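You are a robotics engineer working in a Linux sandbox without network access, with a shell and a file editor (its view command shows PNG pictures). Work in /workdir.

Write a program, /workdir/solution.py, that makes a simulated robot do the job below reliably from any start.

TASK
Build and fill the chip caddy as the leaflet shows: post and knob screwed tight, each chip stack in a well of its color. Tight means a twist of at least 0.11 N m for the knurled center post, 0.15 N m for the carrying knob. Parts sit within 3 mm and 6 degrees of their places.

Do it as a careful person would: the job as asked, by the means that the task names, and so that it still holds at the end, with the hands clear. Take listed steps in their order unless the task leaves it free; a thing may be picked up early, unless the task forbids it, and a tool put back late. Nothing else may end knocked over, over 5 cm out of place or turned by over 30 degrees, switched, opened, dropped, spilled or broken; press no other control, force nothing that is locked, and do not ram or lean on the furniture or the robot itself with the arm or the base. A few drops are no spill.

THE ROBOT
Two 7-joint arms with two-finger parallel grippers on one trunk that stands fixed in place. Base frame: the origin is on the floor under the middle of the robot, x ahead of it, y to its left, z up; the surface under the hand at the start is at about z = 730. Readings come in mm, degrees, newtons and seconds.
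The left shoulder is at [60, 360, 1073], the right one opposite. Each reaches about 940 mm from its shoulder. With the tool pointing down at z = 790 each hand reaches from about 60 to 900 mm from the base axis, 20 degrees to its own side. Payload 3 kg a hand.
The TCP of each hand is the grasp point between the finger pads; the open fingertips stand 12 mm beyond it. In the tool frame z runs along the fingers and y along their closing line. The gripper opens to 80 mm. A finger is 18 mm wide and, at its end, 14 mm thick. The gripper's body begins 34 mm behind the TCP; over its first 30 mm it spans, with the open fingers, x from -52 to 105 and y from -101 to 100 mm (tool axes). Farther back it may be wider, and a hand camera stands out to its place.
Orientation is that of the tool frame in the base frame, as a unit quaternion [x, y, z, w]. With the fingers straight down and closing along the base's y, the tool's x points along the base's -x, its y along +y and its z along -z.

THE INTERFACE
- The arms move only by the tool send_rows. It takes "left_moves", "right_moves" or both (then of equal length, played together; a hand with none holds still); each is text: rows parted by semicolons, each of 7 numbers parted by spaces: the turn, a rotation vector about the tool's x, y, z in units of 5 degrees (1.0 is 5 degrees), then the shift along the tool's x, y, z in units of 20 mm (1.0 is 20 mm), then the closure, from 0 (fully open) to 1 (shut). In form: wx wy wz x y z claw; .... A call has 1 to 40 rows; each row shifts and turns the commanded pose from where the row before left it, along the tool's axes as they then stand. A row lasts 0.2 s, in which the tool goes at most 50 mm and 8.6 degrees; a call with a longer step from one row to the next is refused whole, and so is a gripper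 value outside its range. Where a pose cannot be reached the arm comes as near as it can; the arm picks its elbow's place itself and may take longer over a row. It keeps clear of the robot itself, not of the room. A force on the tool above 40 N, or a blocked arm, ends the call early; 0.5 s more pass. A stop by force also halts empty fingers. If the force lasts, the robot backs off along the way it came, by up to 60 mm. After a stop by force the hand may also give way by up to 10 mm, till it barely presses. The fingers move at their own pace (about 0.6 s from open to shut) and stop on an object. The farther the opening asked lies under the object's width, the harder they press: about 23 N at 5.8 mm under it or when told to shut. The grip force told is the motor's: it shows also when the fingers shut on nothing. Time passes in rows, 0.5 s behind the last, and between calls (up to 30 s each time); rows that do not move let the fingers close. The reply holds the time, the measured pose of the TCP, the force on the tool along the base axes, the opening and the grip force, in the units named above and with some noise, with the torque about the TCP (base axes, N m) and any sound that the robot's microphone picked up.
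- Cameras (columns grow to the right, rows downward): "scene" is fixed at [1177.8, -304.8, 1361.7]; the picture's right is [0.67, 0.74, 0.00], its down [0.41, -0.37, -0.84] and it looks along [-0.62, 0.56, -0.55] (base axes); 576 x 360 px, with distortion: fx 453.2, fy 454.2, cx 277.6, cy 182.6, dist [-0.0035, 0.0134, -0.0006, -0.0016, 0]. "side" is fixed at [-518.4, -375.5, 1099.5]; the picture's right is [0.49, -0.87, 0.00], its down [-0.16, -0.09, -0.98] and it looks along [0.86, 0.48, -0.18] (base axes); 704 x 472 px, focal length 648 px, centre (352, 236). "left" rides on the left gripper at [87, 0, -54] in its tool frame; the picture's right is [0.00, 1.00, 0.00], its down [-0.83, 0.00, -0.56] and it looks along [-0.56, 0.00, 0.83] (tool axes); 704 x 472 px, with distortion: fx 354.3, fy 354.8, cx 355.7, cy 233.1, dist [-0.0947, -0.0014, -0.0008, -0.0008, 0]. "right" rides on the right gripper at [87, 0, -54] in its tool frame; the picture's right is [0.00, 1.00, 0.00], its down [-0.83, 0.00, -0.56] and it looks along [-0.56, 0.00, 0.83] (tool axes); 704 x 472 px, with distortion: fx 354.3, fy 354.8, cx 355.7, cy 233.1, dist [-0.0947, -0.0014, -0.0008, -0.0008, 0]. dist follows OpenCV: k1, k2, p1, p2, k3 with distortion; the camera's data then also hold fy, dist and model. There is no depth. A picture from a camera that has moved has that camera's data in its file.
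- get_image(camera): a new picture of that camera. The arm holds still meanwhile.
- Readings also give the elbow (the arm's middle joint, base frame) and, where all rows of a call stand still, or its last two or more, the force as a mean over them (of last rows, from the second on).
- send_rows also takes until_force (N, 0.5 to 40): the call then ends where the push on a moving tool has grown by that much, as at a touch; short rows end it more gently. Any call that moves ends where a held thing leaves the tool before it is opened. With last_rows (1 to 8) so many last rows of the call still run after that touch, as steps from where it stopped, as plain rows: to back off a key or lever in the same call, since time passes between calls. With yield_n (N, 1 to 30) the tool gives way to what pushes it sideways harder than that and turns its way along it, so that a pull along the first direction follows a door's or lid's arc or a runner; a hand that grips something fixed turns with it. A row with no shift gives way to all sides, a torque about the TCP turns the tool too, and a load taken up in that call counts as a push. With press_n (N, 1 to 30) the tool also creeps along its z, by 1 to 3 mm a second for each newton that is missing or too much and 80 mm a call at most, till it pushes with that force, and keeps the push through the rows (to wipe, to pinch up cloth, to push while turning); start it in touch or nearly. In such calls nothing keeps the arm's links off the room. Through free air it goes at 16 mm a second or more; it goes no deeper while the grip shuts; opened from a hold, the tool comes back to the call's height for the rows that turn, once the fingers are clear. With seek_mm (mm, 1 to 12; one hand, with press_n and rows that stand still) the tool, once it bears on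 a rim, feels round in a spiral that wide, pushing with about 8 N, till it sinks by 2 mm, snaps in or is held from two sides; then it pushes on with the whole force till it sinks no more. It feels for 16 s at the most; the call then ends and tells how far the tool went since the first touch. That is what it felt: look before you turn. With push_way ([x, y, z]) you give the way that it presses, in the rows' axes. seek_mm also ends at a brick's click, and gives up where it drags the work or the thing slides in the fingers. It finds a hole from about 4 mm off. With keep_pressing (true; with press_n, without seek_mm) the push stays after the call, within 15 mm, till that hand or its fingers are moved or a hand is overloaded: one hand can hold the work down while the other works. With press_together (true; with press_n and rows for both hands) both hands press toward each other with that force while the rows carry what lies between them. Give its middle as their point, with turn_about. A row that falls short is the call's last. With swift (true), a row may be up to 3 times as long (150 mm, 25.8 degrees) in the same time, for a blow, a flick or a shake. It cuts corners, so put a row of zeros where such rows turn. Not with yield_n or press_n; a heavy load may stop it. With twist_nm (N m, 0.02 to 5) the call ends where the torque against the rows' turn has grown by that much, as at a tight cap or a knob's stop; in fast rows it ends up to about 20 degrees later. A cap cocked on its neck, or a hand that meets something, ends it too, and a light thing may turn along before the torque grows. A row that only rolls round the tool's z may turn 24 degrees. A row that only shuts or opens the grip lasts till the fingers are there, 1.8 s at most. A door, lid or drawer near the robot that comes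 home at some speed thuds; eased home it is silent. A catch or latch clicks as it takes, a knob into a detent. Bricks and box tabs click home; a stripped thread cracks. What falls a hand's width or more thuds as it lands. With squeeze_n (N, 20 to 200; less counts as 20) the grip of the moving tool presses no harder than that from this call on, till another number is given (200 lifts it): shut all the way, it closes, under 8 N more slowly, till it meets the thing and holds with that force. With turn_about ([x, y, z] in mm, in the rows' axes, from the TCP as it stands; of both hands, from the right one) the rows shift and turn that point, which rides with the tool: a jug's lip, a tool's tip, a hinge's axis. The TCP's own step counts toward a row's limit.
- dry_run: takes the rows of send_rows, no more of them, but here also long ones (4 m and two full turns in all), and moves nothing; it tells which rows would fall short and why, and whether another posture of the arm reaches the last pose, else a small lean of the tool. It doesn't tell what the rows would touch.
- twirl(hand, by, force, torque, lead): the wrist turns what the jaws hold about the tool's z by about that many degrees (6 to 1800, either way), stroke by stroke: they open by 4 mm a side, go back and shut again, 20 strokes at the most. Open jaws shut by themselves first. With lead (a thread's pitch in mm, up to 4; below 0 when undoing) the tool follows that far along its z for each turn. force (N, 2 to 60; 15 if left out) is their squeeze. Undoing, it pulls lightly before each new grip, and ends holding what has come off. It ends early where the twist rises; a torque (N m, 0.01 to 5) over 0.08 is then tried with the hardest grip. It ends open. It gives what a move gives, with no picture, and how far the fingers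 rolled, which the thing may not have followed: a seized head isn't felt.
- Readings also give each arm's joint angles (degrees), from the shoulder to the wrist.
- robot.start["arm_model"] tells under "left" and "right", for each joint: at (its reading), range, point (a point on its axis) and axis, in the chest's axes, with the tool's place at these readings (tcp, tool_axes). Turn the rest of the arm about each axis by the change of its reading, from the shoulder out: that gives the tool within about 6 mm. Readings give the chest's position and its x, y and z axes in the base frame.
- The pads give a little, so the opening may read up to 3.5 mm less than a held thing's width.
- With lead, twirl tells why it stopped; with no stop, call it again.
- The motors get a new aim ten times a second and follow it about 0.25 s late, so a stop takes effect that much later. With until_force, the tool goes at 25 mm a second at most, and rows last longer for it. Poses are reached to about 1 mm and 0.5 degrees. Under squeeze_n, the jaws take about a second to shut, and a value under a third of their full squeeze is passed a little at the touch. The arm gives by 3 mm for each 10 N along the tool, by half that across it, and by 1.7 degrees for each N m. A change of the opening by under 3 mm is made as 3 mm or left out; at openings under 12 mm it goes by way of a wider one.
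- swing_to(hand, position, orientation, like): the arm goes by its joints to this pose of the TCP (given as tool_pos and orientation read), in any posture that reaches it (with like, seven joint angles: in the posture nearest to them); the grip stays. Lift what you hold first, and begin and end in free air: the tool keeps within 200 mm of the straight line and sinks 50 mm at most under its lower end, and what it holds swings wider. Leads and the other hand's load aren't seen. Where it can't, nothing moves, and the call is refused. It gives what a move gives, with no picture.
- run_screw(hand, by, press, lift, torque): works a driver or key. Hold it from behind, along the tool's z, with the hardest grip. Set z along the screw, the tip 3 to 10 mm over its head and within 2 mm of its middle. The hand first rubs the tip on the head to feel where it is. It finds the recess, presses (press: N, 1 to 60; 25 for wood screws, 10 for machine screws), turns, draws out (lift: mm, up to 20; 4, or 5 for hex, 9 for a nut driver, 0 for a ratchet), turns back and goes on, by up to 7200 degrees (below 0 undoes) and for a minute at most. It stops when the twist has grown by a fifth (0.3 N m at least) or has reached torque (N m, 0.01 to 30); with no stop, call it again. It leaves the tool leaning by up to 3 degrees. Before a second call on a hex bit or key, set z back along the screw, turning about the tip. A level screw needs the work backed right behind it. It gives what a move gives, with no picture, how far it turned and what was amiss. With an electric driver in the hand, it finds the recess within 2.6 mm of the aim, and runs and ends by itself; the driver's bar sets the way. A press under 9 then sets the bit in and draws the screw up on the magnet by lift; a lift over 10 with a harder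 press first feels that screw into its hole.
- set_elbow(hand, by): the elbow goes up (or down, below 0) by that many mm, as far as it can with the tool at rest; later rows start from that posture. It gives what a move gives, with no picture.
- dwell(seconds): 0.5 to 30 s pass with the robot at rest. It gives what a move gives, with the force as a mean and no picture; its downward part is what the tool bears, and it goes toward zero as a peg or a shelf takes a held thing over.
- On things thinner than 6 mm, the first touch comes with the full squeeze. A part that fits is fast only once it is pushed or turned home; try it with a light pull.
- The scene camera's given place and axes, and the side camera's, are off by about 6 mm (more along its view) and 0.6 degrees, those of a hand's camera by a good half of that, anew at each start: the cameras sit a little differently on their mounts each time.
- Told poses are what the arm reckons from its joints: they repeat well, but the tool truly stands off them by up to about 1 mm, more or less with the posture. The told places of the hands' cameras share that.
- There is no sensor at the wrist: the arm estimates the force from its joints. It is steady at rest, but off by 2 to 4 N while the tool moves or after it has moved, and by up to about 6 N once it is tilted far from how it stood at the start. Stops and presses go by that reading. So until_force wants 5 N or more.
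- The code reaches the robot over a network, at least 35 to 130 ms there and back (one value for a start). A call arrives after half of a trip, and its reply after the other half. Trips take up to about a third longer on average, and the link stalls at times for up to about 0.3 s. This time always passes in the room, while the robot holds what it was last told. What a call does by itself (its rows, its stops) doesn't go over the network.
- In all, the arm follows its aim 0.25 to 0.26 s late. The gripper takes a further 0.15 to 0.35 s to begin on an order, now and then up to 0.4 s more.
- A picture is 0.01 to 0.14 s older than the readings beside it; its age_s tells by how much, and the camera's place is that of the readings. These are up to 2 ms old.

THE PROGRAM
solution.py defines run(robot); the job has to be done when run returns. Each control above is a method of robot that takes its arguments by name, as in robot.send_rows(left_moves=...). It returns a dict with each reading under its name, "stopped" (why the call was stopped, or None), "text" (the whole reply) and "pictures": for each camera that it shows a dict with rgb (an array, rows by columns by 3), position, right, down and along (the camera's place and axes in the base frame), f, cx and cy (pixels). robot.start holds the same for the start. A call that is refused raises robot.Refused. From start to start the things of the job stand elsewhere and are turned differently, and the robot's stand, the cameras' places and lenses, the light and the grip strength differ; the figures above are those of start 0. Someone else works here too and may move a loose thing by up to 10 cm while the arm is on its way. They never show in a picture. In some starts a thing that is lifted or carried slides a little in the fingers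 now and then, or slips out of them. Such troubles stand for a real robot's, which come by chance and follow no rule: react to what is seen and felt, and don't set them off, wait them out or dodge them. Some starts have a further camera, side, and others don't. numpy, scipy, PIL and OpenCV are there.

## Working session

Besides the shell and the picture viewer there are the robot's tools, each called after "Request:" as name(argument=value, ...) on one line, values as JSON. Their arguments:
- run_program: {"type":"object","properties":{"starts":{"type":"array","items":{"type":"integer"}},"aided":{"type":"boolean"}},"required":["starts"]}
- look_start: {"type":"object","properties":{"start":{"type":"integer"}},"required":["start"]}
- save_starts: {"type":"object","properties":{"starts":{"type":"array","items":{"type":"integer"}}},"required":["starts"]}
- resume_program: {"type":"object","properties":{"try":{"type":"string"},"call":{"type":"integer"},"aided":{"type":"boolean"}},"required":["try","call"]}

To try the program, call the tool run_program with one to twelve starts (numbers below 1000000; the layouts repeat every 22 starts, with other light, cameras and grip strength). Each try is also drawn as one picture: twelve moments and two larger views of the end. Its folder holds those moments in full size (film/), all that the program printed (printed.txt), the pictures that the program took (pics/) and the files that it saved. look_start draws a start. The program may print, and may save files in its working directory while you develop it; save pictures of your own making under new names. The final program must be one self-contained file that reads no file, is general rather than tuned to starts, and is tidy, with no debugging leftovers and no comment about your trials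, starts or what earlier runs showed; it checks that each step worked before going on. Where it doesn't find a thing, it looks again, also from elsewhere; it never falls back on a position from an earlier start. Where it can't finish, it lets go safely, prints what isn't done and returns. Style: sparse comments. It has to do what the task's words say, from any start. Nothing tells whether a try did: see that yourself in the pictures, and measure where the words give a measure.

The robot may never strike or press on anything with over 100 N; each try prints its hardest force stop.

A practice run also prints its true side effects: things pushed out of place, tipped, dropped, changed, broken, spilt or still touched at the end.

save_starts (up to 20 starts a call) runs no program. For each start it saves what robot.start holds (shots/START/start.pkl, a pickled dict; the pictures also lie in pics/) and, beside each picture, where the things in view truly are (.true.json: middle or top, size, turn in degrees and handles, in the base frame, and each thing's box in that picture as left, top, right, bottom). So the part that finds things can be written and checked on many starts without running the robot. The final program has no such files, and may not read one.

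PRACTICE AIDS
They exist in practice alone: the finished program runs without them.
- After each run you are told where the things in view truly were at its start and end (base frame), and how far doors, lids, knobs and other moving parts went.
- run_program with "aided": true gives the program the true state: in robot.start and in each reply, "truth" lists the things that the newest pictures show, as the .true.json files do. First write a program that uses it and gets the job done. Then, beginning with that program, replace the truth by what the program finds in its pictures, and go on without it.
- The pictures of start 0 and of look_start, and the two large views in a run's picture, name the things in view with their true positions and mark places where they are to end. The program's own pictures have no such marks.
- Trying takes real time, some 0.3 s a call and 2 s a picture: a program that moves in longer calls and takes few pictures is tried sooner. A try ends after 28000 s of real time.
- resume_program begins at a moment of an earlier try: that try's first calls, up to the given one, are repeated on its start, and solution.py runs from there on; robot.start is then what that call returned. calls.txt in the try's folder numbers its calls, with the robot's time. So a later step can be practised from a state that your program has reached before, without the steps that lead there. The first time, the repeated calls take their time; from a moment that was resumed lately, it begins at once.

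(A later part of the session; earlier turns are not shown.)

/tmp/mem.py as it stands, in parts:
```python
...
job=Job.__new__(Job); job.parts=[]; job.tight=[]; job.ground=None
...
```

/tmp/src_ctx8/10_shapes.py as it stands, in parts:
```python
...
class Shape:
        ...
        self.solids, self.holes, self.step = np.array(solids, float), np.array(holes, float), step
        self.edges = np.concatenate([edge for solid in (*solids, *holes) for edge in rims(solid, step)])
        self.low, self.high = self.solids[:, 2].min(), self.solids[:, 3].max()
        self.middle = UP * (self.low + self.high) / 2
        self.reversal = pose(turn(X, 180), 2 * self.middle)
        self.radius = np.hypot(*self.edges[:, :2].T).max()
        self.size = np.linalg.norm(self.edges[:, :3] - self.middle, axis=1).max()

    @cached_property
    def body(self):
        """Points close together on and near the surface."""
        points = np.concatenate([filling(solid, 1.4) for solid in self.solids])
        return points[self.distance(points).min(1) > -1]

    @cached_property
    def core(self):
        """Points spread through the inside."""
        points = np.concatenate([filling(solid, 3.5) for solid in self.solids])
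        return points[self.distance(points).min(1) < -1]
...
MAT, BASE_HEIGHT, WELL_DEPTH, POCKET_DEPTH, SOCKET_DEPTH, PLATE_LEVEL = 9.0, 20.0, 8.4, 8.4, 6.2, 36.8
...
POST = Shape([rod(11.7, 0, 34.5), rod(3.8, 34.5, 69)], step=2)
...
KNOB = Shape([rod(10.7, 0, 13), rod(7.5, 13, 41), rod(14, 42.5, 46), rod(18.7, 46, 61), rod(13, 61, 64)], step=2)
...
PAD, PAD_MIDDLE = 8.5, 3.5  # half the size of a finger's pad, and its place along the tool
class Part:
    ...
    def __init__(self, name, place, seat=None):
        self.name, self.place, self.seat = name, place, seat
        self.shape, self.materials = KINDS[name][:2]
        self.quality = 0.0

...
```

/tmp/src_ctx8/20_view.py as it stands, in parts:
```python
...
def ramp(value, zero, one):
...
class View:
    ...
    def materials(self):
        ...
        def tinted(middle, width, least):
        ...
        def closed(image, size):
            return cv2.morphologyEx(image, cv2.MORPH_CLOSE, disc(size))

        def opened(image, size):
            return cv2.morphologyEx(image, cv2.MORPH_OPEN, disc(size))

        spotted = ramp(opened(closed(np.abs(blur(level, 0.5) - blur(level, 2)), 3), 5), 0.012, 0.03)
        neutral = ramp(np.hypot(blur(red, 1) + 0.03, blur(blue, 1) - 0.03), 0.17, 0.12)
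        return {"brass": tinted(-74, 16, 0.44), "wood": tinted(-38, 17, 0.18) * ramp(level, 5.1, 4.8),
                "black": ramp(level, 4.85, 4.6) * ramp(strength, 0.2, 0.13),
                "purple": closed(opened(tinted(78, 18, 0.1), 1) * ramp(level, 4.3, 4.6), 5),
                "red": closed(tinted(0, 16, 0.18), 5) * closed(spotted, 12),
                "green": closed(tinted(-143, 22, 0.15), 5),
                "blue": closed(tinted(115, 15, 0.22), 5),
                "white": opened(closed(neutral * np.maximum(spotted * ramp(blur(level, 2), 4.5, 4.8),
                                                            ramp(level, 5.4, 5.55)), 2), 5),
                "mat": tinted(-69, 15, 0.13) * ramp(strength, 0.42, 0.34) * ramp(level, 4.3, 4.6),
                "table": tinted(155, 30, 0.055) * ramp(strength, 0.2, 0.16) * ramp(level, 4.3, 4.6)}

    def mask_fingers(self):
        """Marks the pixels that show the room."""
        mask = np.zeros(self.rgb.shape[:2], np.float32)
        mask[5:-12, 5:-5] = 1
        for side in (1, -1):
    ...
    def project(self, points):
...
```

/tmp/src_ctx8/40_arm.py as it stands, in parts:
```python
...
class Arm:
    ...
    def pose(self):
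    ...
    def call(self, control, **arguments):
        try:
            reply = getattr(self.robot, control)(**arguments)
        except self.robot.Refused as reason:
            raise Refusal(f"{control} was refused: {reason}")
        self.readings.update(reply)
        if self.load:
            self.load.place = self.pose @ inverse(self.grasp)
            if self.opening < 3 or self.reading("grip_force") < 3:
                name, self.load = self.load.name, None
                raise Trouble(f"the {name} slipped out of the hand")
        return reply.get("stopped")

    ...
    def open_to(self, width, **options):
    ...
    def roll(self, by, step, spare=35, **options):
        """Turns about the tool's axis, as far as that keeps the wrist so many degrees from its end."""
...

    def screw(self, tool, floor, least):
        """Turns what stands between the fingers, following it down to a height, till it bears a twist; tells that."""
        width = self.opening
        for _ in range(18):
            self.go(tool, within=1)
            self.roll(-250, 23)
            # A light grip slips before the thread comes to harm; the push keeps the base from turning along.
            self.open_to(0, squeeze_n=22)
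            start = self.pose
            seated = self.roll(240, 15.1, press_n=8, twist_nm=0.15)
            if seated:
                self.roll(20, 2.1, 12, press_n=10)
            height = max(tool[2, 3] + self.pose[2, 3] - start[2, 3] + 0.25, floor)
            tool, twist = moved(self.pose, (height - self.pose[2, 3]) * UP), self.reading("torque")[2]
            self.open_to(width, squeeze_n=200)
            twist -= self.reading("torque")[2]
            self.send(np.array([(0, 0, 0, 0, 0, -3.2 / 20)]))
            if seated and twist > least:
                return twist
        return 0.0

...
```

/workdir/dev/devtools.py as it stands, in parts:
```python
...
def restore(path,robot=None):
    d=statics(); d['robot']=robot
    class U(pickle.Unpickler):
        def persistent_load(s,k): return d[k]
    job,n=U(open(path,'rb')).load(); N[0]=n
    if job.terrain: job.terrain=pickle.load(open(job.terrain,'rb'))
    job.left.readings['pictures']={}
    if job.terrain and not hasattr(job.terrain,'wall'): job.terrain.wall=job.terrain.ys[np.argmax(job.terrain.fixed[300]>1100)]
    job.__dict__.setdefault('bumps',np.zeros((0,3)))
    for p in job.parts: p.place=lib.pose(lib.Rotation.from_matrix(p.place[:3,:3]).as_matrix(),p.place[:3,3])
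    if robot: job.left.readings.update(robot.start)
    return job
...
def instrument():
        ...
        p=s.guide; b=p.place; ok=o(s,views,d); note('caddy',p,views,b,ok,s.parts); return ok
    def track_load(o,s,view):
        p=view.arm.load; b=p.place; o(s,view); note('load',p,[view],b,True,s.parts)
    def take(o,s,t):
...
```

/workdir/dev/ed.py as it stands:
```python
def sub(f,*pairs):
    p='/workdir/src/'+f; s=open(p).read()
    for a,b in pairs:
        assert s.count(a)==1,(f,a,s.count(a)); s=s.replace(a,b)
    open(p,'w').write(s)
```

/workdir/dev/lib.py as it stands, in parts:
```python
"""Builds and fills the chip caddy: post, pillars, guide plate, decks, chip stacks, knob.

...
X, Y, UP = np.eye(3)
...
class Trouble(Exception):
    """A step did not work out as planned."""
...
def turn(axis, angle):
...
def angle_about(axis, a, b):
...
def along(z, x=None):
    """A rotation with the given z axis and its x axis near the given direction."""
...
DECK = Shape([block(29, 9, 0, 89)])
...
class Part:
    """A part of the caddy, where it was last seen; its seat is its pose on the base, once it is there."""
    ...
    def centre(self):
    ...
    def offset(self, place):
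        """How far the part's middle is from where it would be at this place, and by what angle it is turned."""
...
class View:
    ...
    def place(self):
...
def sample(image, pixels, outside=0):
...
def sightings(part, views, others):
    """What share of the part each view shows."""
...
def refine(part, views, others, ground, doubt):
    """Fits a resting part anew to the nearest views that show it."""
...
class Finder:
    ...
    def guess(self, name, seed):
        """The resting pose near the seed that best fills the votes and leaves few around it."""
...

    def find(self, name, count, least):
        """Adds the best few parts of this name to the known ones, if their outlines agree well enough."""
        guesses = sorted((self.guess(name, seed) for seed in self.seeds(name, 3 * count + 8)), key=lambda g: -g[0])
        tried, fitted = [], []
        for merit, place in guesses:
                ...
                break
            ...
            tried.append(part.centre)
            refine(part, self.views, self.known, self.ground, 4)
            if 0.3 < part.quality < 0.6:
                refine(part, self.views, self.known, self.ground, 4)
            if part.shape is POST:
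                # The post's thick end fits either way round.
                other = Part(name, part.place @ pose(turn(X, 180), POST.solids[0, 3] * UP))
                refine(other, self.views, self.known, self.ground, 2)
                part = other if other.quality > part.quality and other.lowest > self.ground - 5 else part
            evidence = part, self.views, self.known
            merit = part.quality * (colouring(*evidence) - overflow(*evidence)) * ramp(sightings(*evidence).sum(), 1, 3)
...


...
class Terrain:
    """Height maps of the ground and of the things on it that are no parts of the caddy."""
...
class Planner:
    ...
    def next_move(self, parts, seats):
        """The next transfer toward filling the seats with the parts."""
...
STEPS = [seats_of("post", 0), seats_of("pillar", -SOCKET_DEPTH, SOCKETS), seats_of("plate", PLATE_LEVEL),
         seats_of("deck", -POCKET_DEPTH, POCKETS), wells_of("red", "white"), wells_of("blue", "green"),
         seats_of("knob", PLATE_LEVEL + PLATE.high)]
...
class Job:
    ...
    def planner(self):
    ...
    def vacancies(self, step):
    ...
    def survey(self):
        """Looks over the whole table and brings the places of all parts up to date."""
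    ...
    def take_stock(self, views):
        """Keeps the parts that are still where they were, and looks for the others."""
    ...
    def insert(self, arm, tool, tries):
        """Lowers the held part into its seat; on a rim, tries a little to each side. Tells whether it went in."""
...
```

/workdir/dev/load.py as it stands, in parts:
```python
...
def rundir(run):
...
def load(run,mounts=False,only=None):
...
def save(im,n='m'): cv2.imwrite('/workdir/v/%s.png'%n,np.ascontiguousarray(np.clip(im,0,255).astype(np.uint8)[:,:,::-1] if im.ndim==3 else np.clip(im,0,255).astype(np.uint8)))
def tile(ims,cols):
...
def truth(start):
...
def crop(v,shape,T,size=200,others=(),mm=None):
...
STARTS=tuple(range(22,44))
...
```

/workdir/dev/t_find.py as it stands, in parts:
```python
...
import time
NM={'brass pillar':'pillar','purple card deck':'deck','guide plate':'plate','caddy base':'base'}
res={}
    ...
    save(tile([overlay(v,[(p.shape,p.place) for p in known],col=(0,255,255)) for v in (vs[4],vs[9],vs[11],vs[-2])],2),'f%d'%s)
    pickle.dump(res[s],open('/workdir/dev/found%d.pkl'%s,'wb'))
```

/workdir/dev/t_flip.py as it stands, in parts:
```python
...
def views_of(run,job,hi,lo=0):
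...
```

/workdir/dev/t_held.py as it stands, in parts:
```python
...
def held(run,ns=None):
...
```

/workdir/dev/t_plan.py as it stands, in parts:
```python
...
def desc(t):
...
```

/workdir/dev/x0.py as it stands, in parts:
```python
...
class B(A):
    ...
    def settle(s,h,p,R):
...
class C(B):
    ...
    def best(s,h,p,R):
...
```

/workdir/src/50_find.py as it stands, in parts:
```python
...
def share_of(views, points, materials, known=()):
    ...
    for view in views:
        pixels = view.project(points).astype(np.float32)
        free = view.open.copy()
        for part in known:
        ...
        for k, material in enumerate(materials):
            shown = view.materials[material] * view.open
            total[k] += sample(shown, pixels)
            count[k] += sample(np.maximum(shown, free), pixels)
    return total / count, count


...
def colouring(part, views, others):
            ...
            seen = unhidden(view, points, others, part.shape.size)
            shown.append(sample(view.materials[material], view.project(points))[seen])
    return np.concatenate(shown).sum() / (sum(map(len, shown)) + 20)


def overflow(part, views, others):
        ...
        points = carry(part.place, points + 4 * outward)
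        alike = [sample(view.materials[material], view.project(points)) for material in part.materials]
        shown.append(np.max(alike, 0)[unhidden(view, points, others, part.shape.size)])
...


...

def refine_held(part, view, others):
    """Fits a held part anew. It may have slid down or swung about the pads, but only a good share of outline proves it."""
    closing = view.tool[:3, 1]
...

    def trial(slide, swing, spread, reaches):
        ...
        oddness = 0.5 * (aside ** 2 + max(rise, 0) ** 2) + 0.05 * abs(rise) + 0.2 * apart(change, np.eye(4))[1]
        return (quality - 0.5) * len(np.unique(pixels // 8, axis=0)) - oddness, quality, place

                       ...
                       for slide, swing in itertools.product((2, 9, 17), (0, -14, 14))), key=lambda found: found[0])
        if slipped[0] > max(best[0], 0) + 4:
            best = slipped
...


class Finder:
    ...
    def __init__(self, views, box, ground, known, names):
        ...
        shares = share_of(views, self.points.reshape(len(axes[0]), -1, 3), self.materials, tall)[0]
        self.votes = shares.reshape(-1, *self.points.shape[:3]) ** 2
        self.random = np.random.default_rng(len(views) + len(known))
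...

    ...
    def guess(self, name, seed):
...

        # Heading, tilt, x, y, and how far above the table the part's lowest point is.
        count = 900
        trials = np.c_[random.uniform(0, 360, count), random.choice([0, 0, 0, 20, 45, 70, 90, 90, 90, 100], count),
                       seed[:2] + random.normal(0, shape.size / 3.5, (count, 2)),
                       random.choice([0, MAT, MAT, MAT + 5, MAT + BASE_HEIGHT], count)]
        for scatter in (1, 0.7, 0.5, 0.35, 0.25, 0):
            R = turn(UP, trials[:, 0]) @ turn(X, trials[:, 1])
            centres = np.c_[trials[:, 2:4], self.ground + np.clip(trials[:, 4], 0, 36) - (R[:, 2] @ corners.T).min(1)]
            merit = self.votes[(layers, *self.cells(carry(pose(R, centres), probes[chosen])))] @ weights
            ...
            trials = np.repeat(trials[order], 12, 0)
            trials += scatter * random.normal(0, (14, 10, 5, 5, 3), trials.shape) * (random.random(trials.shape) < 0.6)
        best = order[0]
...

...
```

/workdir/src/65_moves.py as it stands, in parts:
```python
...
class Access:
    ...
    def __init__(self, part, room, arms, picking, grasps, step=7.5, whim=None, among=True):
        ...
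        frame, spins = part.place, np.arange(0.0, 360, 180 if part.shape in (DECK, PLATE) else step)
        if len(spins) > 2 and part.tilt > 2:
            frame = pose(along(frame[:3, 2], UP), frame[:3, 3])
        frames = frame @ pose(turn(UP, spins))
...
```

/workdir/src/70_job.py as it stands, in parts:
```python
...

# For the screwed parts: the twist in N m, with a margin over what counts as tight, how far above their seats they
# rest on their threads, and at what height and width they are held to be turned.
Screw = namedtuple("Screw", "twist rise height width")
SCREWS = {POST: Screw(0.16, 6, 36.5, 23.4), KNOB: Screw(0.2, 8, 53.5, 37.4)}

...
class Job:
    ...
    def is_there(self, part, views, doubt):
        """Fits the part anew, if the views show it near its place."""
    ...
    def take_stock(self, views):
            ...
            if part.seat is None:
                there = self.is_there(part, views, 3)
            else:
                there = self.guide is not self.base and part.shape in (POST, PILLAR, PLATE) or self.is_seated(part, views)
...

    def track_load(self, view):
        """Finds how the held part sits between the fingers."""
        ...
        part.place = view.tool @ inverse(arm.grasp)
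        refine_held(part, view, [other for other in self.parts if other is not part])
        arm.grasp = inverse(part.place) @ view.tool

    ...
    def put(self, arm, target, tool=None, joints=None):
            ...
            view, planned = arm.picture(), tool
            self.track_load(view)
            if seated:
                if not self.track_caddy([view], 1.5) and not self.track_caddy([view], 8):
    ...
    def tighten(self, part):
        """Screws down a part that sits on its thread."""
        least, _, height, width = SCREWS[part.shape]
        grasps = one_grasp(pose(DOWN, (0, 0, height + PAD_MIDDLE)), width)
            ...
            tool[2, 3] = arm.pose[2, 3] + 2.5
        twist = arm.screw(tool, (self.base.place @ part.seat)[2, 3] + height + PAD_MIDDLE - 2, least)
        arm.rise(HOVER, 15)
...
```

```bash
cd /workdir/dev; grep -h -o -i "\[.[^]]*\(sound\|thud\|crack\|click\)[^]]*\]" ../runs/03*/log.txt | sort | uniq -c | sort -rn | head; export OMP_NUM_THREADS=1; python3 - <<'E'
from ed import sub
sub('20_view.py',
('''    @cached_property
    def materials(self):
        """For each material, how much each pixel looks like it, from 0 to 1."""''','''    @cached_property
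    def materials(self):
        """For each material, how much each pixel looks like it, from 0 to 255."""'''),
('''        return {"brass": tinted(-74, 16, 0.44), "wood"''','''        maps = {"brass": tinted(-74, 16, 0.44), "wood"'''),
('''* ramp(strength, 0.2, 0.16) * ramp(level, 4.3, 4.6)}
''','''* ramp(strength, 0.2, 0.16) * ramp(level, 4.3, 4.6)}
        return {material: np.rint(255 * share).astype(np.uint8) for material, share in maps.items()}

    def shows(self, material, points):
        return sample(self.materials[material], self.project(points)) / 255
'''))
sub('50_find.py',
('''        pixels = view.project(points).astype(np.float32)
        free''','''        pixels = np.array([view.project(row) for row in points], np.float32)
        free'''),
("shown = view.materials[material] * view.open\n","shown = view.materials[material] * view.open / 255\n"),
("    return total / count, count","    total /= count\n    return total, count"),
("shown.append(sample(view.materials[material], view.project(points))[seen])","shown.append(view.shows(material, points)[seen])"),
("alike = [sample(view.materials[material], view.project(points)) for material in part.materials]","alike = [view.shows(material, points) for material in part.materials]"),
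('''        count = 900
        trials = np.c_[random.uniform(0, 360, count), random.choice([0, 0, 0, 20, 45, 70, 90, 90, 90, 100], count),
                       seed[:2] + random.normal(0, shape.size / 3.5, (count, 2)),
                       random.choice([0, MAT, MAT, MAT + 5, MAT + BASE_HEIGHT], count)]
        for scatter in (1, 0.7, 0.5, 0.35, 0.25, 0):
            R = turn(UP, trials[:, 0]) @ turn(X, trials[:, 1])
''','''        count, tilts = 1000, [0, 0, 0, 20, 45, 70, 90, 90, 90, 100] + [125, 180, 180] * (shape is KNOB)
        trials = np.c_[random.uniform(0, 360, count), random.choice(tilts, count),
                       seed[:2] + random.normal(0, shape.size / 3.5, (count, 2)),
                       random.choice([0, MAT, MAT, MAT + 5, MAT + BASE_HEIGHT], count),
                       random.choice([0, 0, 0, 0, 90], count)]
        for scatter in (1, 0.7, 0.5, 0.35, 0.25, 0):
            R = turn(UP, trials[:, 0]) @ turn(X, trials[:, 1]) @ turn(UP, trials[:, 5])
'''),
("# Heading, tilt, x, y, and how far above the table the part's lowest point is.","# Heading, tilt, x, y, how far above the table the part's lowest point is, and its turn about its own axis."),
("random.normal(0, (14, 10, 5, 5, 3), trials.shape)","random.normal(0, (14, 10, 5, 5, 3, 0), trials.shape)"),
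('''def refine_held(part, view, others):
    """Fits a held part anew. It may have slid down or swung about the pads, but only a good share of outline proves it."""''',
'''def refine_held(part, view, others, proof):
    """Fits a held part anew. It may have slid down or swung about the pads, if there is enough proof of that."""'''),
("len(np.unique(pixels // 8, axis=0)) - oddness, quality","len(np.unique(pixels // 8, axis=0)) - proof * oddness, quality"),
("if slipped[0] > max(best[0], 0) + 4:","if slipped[0] > max(best[0], 0) + 4 * proof:"),
)
sub('65_moves.py',('''        if len(spins) > 2 and part.tilt > 2:
            frame = pose(along(frame[:3, 2], UP), frame[:3, 3])''','''        if len(spins) > 2:
            frame = pose(along(frame[:3, 2]), frame[:3, 3])'''))
sub('40_arm.py',
('''                name, self.load = self.load.name, None
                raise Trouble(f"the {name} slipped out of the hand")''','''                lost, self.load = self.load, None
                lost.dropped = True
                raise Trouble(f"the {lost.name} slipped out of the hand")'''),
('''    def screw(self, tool, floor, least):''','''    def screw(self, tool, floor, least, press):'''),
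('''        width = self.opening
        for _ in range(18):''','''        width, firm = self.opening, 0
        for _ in range(26):'''),
("self.open_to(0, squeeze_n=22)","self.open_to(0, squeeze_n=int(np.clip(19 + 3 * firm, 22, 34)))"),
("self.roll(20, 2.1, 12, press_n=10)","self.roll(20, 2.1, 12, press_n=press)"),
('''            if seated and twist > least:
''','''            firm += bool(seated) and twist > 0.1
            if seated and twist > least + 0.05 * (firm < 2):
'''))
sub('10_shapes.py',("self.quality = 0.0","self.quality, self.dropped = 0.0, False"))
sub('70_job.py',
("there = self.is_there(part, views, 3)\n            else","there = not part.dropped and self.is_there(part, views, 3)\n            else"),
('''# For the screwed parts: the twist in N m, with a margin over what counts as tight, how far above their seats they
# rest on their threads, and at what height and width they are held to be turned.
Screw = namedtuple("Screw", "twist rise height width")
SCREWS = {POST: Screw(0.16, 6, 36.5, 23.4), KNOB: Screw(0.2, 8, 53.5, 37.4)}''','''# For the screwed parts: the twist in N m, with a margin over what counts as tight, the push in N that goes with it,
# how far above their seats they rest on their threads, and at what height and width they are held to be turned.
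Screw = namedtuple("Screw", "twist press rise height width")
SCREWS = {POST: Screw(0.16, 10, 6, 36.5, 23.4), KNOB: Screw(0.2, 6, 8, 53.5, 37.4)}'''),
("least, _, height, width = SCREWS","least, press, _, height, width = SCREWS"),
("+ PAD_MIDDLE - 2, least)","+ PAD_MIDDLE - 2, least, press)"),
("def track_load(self, view):","def track_load(self, view, proof=1.0):"),
("if other is not part])\n        arm.grasp","if other is not part], proof)\n        arm.grasp"),
("            self.track_load(view)\n            if seated:","            self.track_load(view, 0.25 if tries else 1.0)\n            if seated:"),
)
s=open('devtools.py').read()
s=s.replace("def track_load(o,s,view):","def track_load(o,s,view,*a):").replace("b=p.place; o(s,view); note","b=p.place; o(s,view,*a); note").replace("    if robot: job.left","    for p in job.parts: p.__dict__.setdefault('dropped',False)\n    if robot: job.left")
open('devtools.py','w').write(s)
E
python3 build.py; python3 /tmp/mem.py; cat t_held.py
```

```text
loaded 158 MB 1
calib 260 MB 2
stock 543 MB 28
[('base', 0.0), ('plate', 0.71), ('red stack', 0.69), ('red stack', 0.73), ('green stack', 0.61), ('green stack', 0.6), ('blue stack', 0.66), ('blue stack', 0.6), ('white stack', 0.64), ('white stack', 0.59), ('deck', 0.7), ('deck', 0.66), ('knob', 0.69), ('post', 0.73), ('pillar', 0.82), ('pillar', 0.75), ('pillar', 0.78), ('pillar', 0.65)]
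terrain 543 MB 36
from load import *
from lib import *
def held(run,ns=None):
    fits=[f for f in map(json.loads,open(rundir(run)+'/fits.jsonl')) if f['kind']=='load' and (ns is None or f['views'][0] in ns)]
    meta={m['n']:m for m in map(json.loads,open(rundir(run)+'/views.jsonl'))}
    vs,_=load(run,mounts=True,only=[f['views'][0] for f in fits])
    for v,f in zip(vs,fits):
        m=meta[v.n]; a=FakeArm(m['side']); a.mount=np.array(m['mount']); a.white=np.array(m['white']); a.camera=np.array(m['camera']); a.opening=m['opening']; v.arm=a; v.mask_fingers()
        yield v,f
def draw(v,items,box=(230,472,230,474),s=2):
    im=cv2.resize(v.rgb,None,fx=s,fy=s,interpolation=cv2.INTER_CUBIC)
    edge=cv2.resize(v.open,None,fx=s,fy=s)>.5; edge=edge^cv2.erode(edge.astype(np.uint8),np.ones((3,3))).astype(bool); im[edge]=(255,0,0)
    for shape,T,col in items:
        P,_=shape.outline(carry(inverse(T),v.eye[None])[0])
        for u in (v.project(carry(T,P))+.5)*s-.5: cv2.circle(im,(int(round(u[0])),int(round(u[1]))),1,col,-1)
    im=np.ascontiguousarray(im[box[0]*s:box[1]*s,box[2]*s:box[3]*s]); cv2.putText(im,str(v.n),(5,20),0,.7,(255,255,0),2); return im
if __name__=='__main__':
    ims=[]
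    for a in sys.argv[1:]:
        run,ns=a.split(':')
        for v,f in held(run,[int(n) for n in ns.split(',')]):
            sh=KINDS[f['name']][0]; ims.append(draw(v,[(sh,np.array(f['before']),(0,255,0)),(sh,np.array(f['place']),(0,255,255))]))
    save(tile(ims,3))
```

```bash
cd /workdir/dev; export OMP_NUM_THREADS=1; python3 - <<'E'
from ed import sub
sub('50_find.py',("self.votes = shares.reshape(-1, *self.points.shape[:3]) ** 2","self.votes = np.square(shares, out=shares).reshape(-1, *self.points.shape[:3])"))
E
python3 build.py; cat > /tmp/t60.py <<'E'
import sys; sys.path.insert(0,'/workdir/dev')
from t_flip import *
from t_plan import desc
from t_held import held
run='035_start60'
for lo,hi in ((504,555),(556,607),(608,662)):
    job=D.restore(rundir(run)+'/ck%d.pkl'%hi); vs=views_of(run,job,hi,lo); job.take_stock(vs)
    k=[p for p in job.parts if p.name=='knob']; print(hi,[(p.centre,p.tilt,p.quality) for p in k],flush=True)
k=k[0]; job.terrain=Terrain(vs,job.ground,job.parts); job.setbacks=1
for _ in range(4):
    x=job.planner.next_move([k],job.vacancies(STEPS[-1])); print(desc(x),x.target.centre,x.target.tilt,x.target.seat is not None,flush=True)
    k.place=x.target.place
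    if x.target.seat is not None: break
for v,f in held('035_start50',[256,260,298]):
    for proof in (1,.25):
        p=Part(f['name'],np.array(f['before'])); refine_held(p,v,[],proof); print(v.n,proof,p.quality,p.offset(np.array(f['before'])))
E
python3 /tmp/t60.py & (cp found22.pkl /tmp/ ; mkdir -p /tmp/oldfound; cp found*.pkl /tmp/oldfound; python3 t_find.py 22 23 24 25 26 27 28 29 30); wait
```

```text
555 [(array([375.6,  34.6, 762.9]), np.float64(179.21316144851957), 0.82154172873856)]
607 [(array([375.8,  34.4, 762.9]), np.float64(179.42699790682246), 0.8037263645614235)]
662 [(array([375.5,  34.9, 762.9]), np.float64(179.59645892996514), 0.8149233754243571)]
l c6.0 lean-115 h27 tilts 65/35 [404.  120.  755.8] 80.0 False
l c3.9 lean45 h51 tilts 35/45 [588.6 305.2 851.1] 0.004871879679896946 True
256 1 0.9076637099770939 [0.8 0.7]
256 0.25 0.9076637099770939 [0.8 0.7]
260 1 0.5634334406133978 [0. 0.]
260 0.25 0.8793121301210843 [ 5.5 16. ]
298 1 0.5274641327411986 [0. 0.]
298 0.25 0.8821615278720856 [ 6.4 19.6]
passes 2 22 18 t 3.9 31.0 39.0  gre:1.4/0.60/0 blu:1.3/0.57/0
passes 2 23 18 t 3.7 31.2 39.6 
passes 1 24 18 t 3.9 24.0 31.7 
passes 1 25 18 t 3.3 20.3 27.2  whi:14.1/0.57/90
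passes 1 26 18 t 2.9 17.8 24.1 
passes 1 27 18 t 2.8 18.0 24.2 
passes 2 28 18 t 2.9 23.0 29.3  gre:2.7/0.60/0 pil:3.2/0.72/0 whi:2.7/0.55/0
passes 3 29 18 t 2.9 24.6 30.8  dec:5.4/0.48/0
passes 2 30 18 t 2.7 23.1 29.3  blu:3.4/0.68/0
```

```bash
cd /workdir/dev; export OMP_NUM_THREADS=1; (python3 t_find.py 31 32 33 34 35 36 > /tmp/a.txt &  python3 t_find.py 37 38 39 40 41 42 43 > /tmp/b.txt; wait); cat /tmp/a.txt /tmp/b.txt; python3 - <<'E'
from load import *
from lib import *
NM={'brass pillar':'pillar','purple card deck':'deck','guide plate':'plate','caddy base':'base'}
for s in STARTS:
    tr=truth(s); out=[]
    for d in ('/tmp/oldfound','.'):
        line=''
        for n,T in pickle.load(open(d+'/found%d.pkl'%s,'rb'))[1:]:
            p=Part(n,T); c=[np.array(x['centre'])-p.centre for x in tr if NM.get(x['name'],x['name'].replace(' chip',''))==p.name]
            e=min(c,key=np.linalg.norm) if c else np.zeros(3)
            if np.linalg.norm(e)>3.5: line+=' %s%s t%.0f'%(n[:3],e.round(),p.tilt)
        out.append(line)
    A,B=([Part(*x) for x in pickle.load(open(d+'/found%d.pkl'%s,'rb')) if x[0] in('knob','post')] for d in ('/tmp/oldfound','.'))
    ch=[(a.name,a.offset(b.place).round()) for a,b in zip(A,B) if a.offset(b.place)[0]>2 or a.offset(b.place)[1]>4]
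    if any(out) or ch: print(s,'OLD',out[0],'NEW',out[1],ch)
E
```

```text
passes 1 31 18 t 3.0 21.0 28.0 
passes 1 32 18 t 3.3 21.4 28.3 
passes 1 33 18 t 3.1 21.5 28.6 
passes 1 34 18 t 3.3 20.5 27.5 
passes 1 35 18 t 3.1 20.8 28.2 
passes 1 36 18 t 3.4 22.0 29.1 
passes 1 37 18 t 3.1 21.2 28.4 
passes 1 38 18 t 3.2 21.5 28.4 
passes 1 39 18 t 3.0 20.6 27.6 
passes 1 40 18 t 3.2 21.0 28.0 
passes 1 41 18 t 3.1 21.7 29.1 
passes 2 42 18 t 3.3 25.8 32.7 
passes 1 43 18 t 3.1 19.0 26.7 
25 OLD  NEW  whi[-1. 14. -1.] t90 []
29 OLD  NEW  dec[-3. -4. -1.] t0 []
30 OLD  NEW  [('post', array([ 34., 171.]))]
35 OLD  NEW  [('post', array([ 34., 175.]))]
37 OLD  dec[ -0.   0. -10.] t78 NEW  []
40 OLD  NEW  [('post', array([ 34., 179.]))]
```

```bash
cd /workdir/dev; export OMP_NUM_THREADS=1; python3 - <<'E'
from ed import sub
sub('50_find.py',("""            refine(part, self.views, self.known, self.ground, 4)
            if 0.3 < part.quality < 0.6:
                refine(part, self.views, self.known, self.ground, 4)
            if part.shape is POST:
                # The post's thick end fits either way round.
                other = Part(name, part.place @ pose(turn(X, 180), POST.solids[0, 3] * UP))
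                refine(other, self.views, self.known, self.ground, 2)
                part = other if other.quality > part.quality and other.lowest > self.ground - 5 else part
""","""            part = self.settle(part)
"""),
('''    def find(self, name, count, least):''','''    def settle(self, part):
        """The best fit near a guess. Rods fit fairly well anywhere along their axes, and the post either way round."""
        refine(part, self.views, self.known, self.ground, 4)
        slides = (0, -11, 11) if part.tilt > 45 else (0,)
        changes = [pose(p=slide * UP) for slide in slides if 0.3 < part.quality < 0.62]
        changes += [pose(turn(X, 180), POST.solids[0, 3] * UP)] * (part.shape is POST)
        rivals = [Part(part.name, part.place @ change) for change in changes]
        for rival in rivals:
            refine(rival, self.views, self.known, self.ground, 4)
        return max([part] + rivals, key=lambda found: found.quality * (found.lowest > self.ground - 5))

    def find(self, name, count, least):'''))
E
python3 build.py; (python3 t_find.py 25 29 22 > /tmp/a.txt &  python3 t_find.py 30 35 28 > /tmp/b.txt; wait); cat /tmp/a.txt /tmp/b.txt; python3 - <<'E'
from load import *
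from lib import *
ims=[]
for s in (30,35,40,25,29):
    vs,arms,T=survey(s); P=[Part(*x) for x in pickle.load(open('found%d.pkl'%s,'rb'))]
    p=[p for p in P if p.name=='post'][0] if s>29 else [p for p in P if p.name=='white stack' and p.tilt>45][0] if s==25 else min((p for p in P if p.name=='deck'),key=lambda p:p.centre[0])
    w=sightings(p,vs,[])/[np.linalg.norm(v.eye-p.centre) for v in vs]
    ims+=[crop(vs[k],p.shape,p.place,280) for k in np.argsort(-w)[:2]]
save(tile(ims[::2]+ims[1::2],5))
E
```

```text
passes 1 25 18 t 3.0 20.8 28.0 
passes 3 29 18 t 3.2 30.2 37.0  dec:5.4/0.48/0
passes 2 22 18 t 3.1 27.7 34.6  gre:1.4/0.60/0 blu:1.3/0.60/0
passes 2 30 18 t 3.0 29.6 36.7  blu:3.4/0.68/0
passes 1 35 18 t 3.1 21.1 27.9 
passes 1 28 18 t 3.1 23.2 30.4  gre:2.7/0.60/0 whi:2.4/0.56/0 pil:3.2/0.72/0
```

View /workdir/v/m.png

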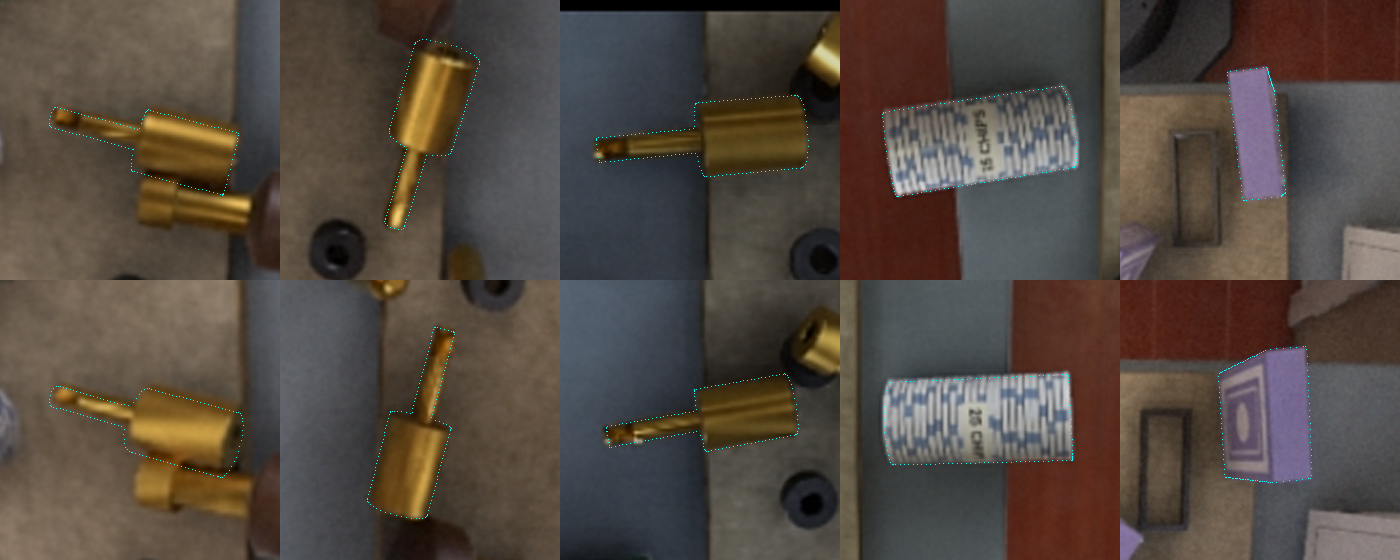

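```bash
cd /workdir/dev; export OMP_NUM_THREADS=1; python3 - <<'E'
from load import *
from lib import *
ims=[]; s=29
vs,arms,T=survey(s); P=[Part(*x) for x in pickle.load(open('found%d.pkl'%s,'rb'))]
p=max((p for p in P if p.name=='deck'),key=lambda p:p.centre[0]); print(p.centre,angle_about(UP,X,p.place[:3,0]),[(t['centre'],t.get('turn')) for t in truth(s) if 'deck' in t['name']])
w=sightings(p,vs,[])/[np.linalg.norm(v.eye-p.centre) for v in vs]
ims+=[crop(vs[k],p.shape,p.place,280) for k in np.argsort(-w)[:10]]
save(tile(ims,5))
for a in (0,20,-20,40,-40):
    q=Part('deck',p.place@pose(turn(UP,a))); refine(q,vs,[x for x in P if x is not p],T[2,3]-29,4); print(a,q.quality,q.centre,angle_about(UP,X,q.place[:3,0]))
E
```

```text
[364.2  228.27 783.97] 136.24471359577208 [([361.0, 224.0, 783.0], None), ([287.0, 312.0, 783.0], None)]
0 0.4783394585722697 [364.19 228.27 783.97] 136.27968610027276
20 0.7508729642738767 [361.07 224.02 783.97] 147.65217435358247
-20 0.3633543395365312 [364.55 228.84 783.97] 130.4213623820157
40 0.24260532621577807 [365.41 231.89 774.97] 170.9169615816734
-40 0.21941854214205475 [364.99 229.47 783.97] 111.1483921094718
```

View /workdir/v/m.png

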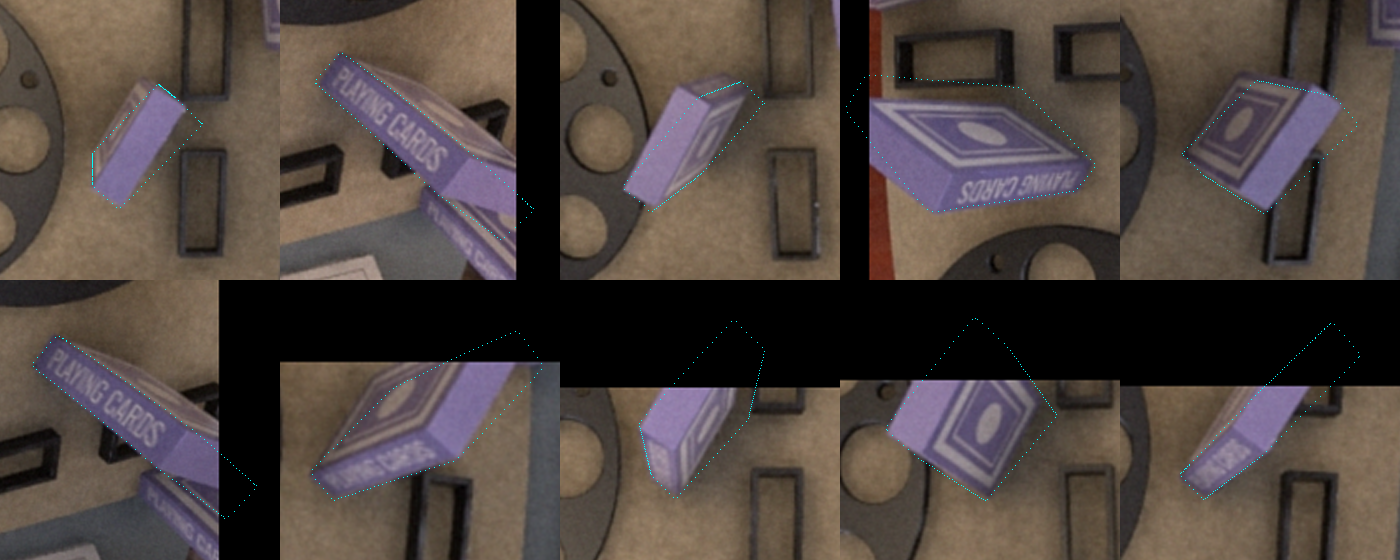

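```bash
cd /workdir/dev; export OMP_NUM_THREADS=1; python3 - <<'E'
from ed import sub
sub('50_find.py',("""        slides = (0, -11, 11) if part.tilt > 45 else (0,)
        changes = [pose(p=slide * UP) for slide in slides if 0.3 < part.quality < 0.62]
""","""        nudges = [(0, 0)] + [(0, -11), (0, 11)] * int(part.tilt > 45) + [(-16, 0), (16, 0)] * (part.shape is DECK)
        changes = [pose(turn(UP, spin), slide * UP) for spin, slide in nudges if 0.3 < part.quality < 0.62]
"""),("Rods fit fairly well anywhere along their axes, and the post either way round.","A part fits fairly well when slid or turned a little, the post even end for end."))
E
python3 build.py; (python3 t_find.py 29 25 > /tmp/a.txt &  python3 t_find.py 37 42 > /tmp/b.txt; wait); cat /tmp/a.txt /tmp/b.txt; cd ..
dev/full.sh 5
```

```text
passes 1 29 18 t 3.3 25.0 32.0 
passes 1 25 18 t 3.4 22.6 29.5 
passes 1 37 18 t 3.3 21.5 28.5 
passes 2 42 18 t 3.1 25.4 32.3 
```

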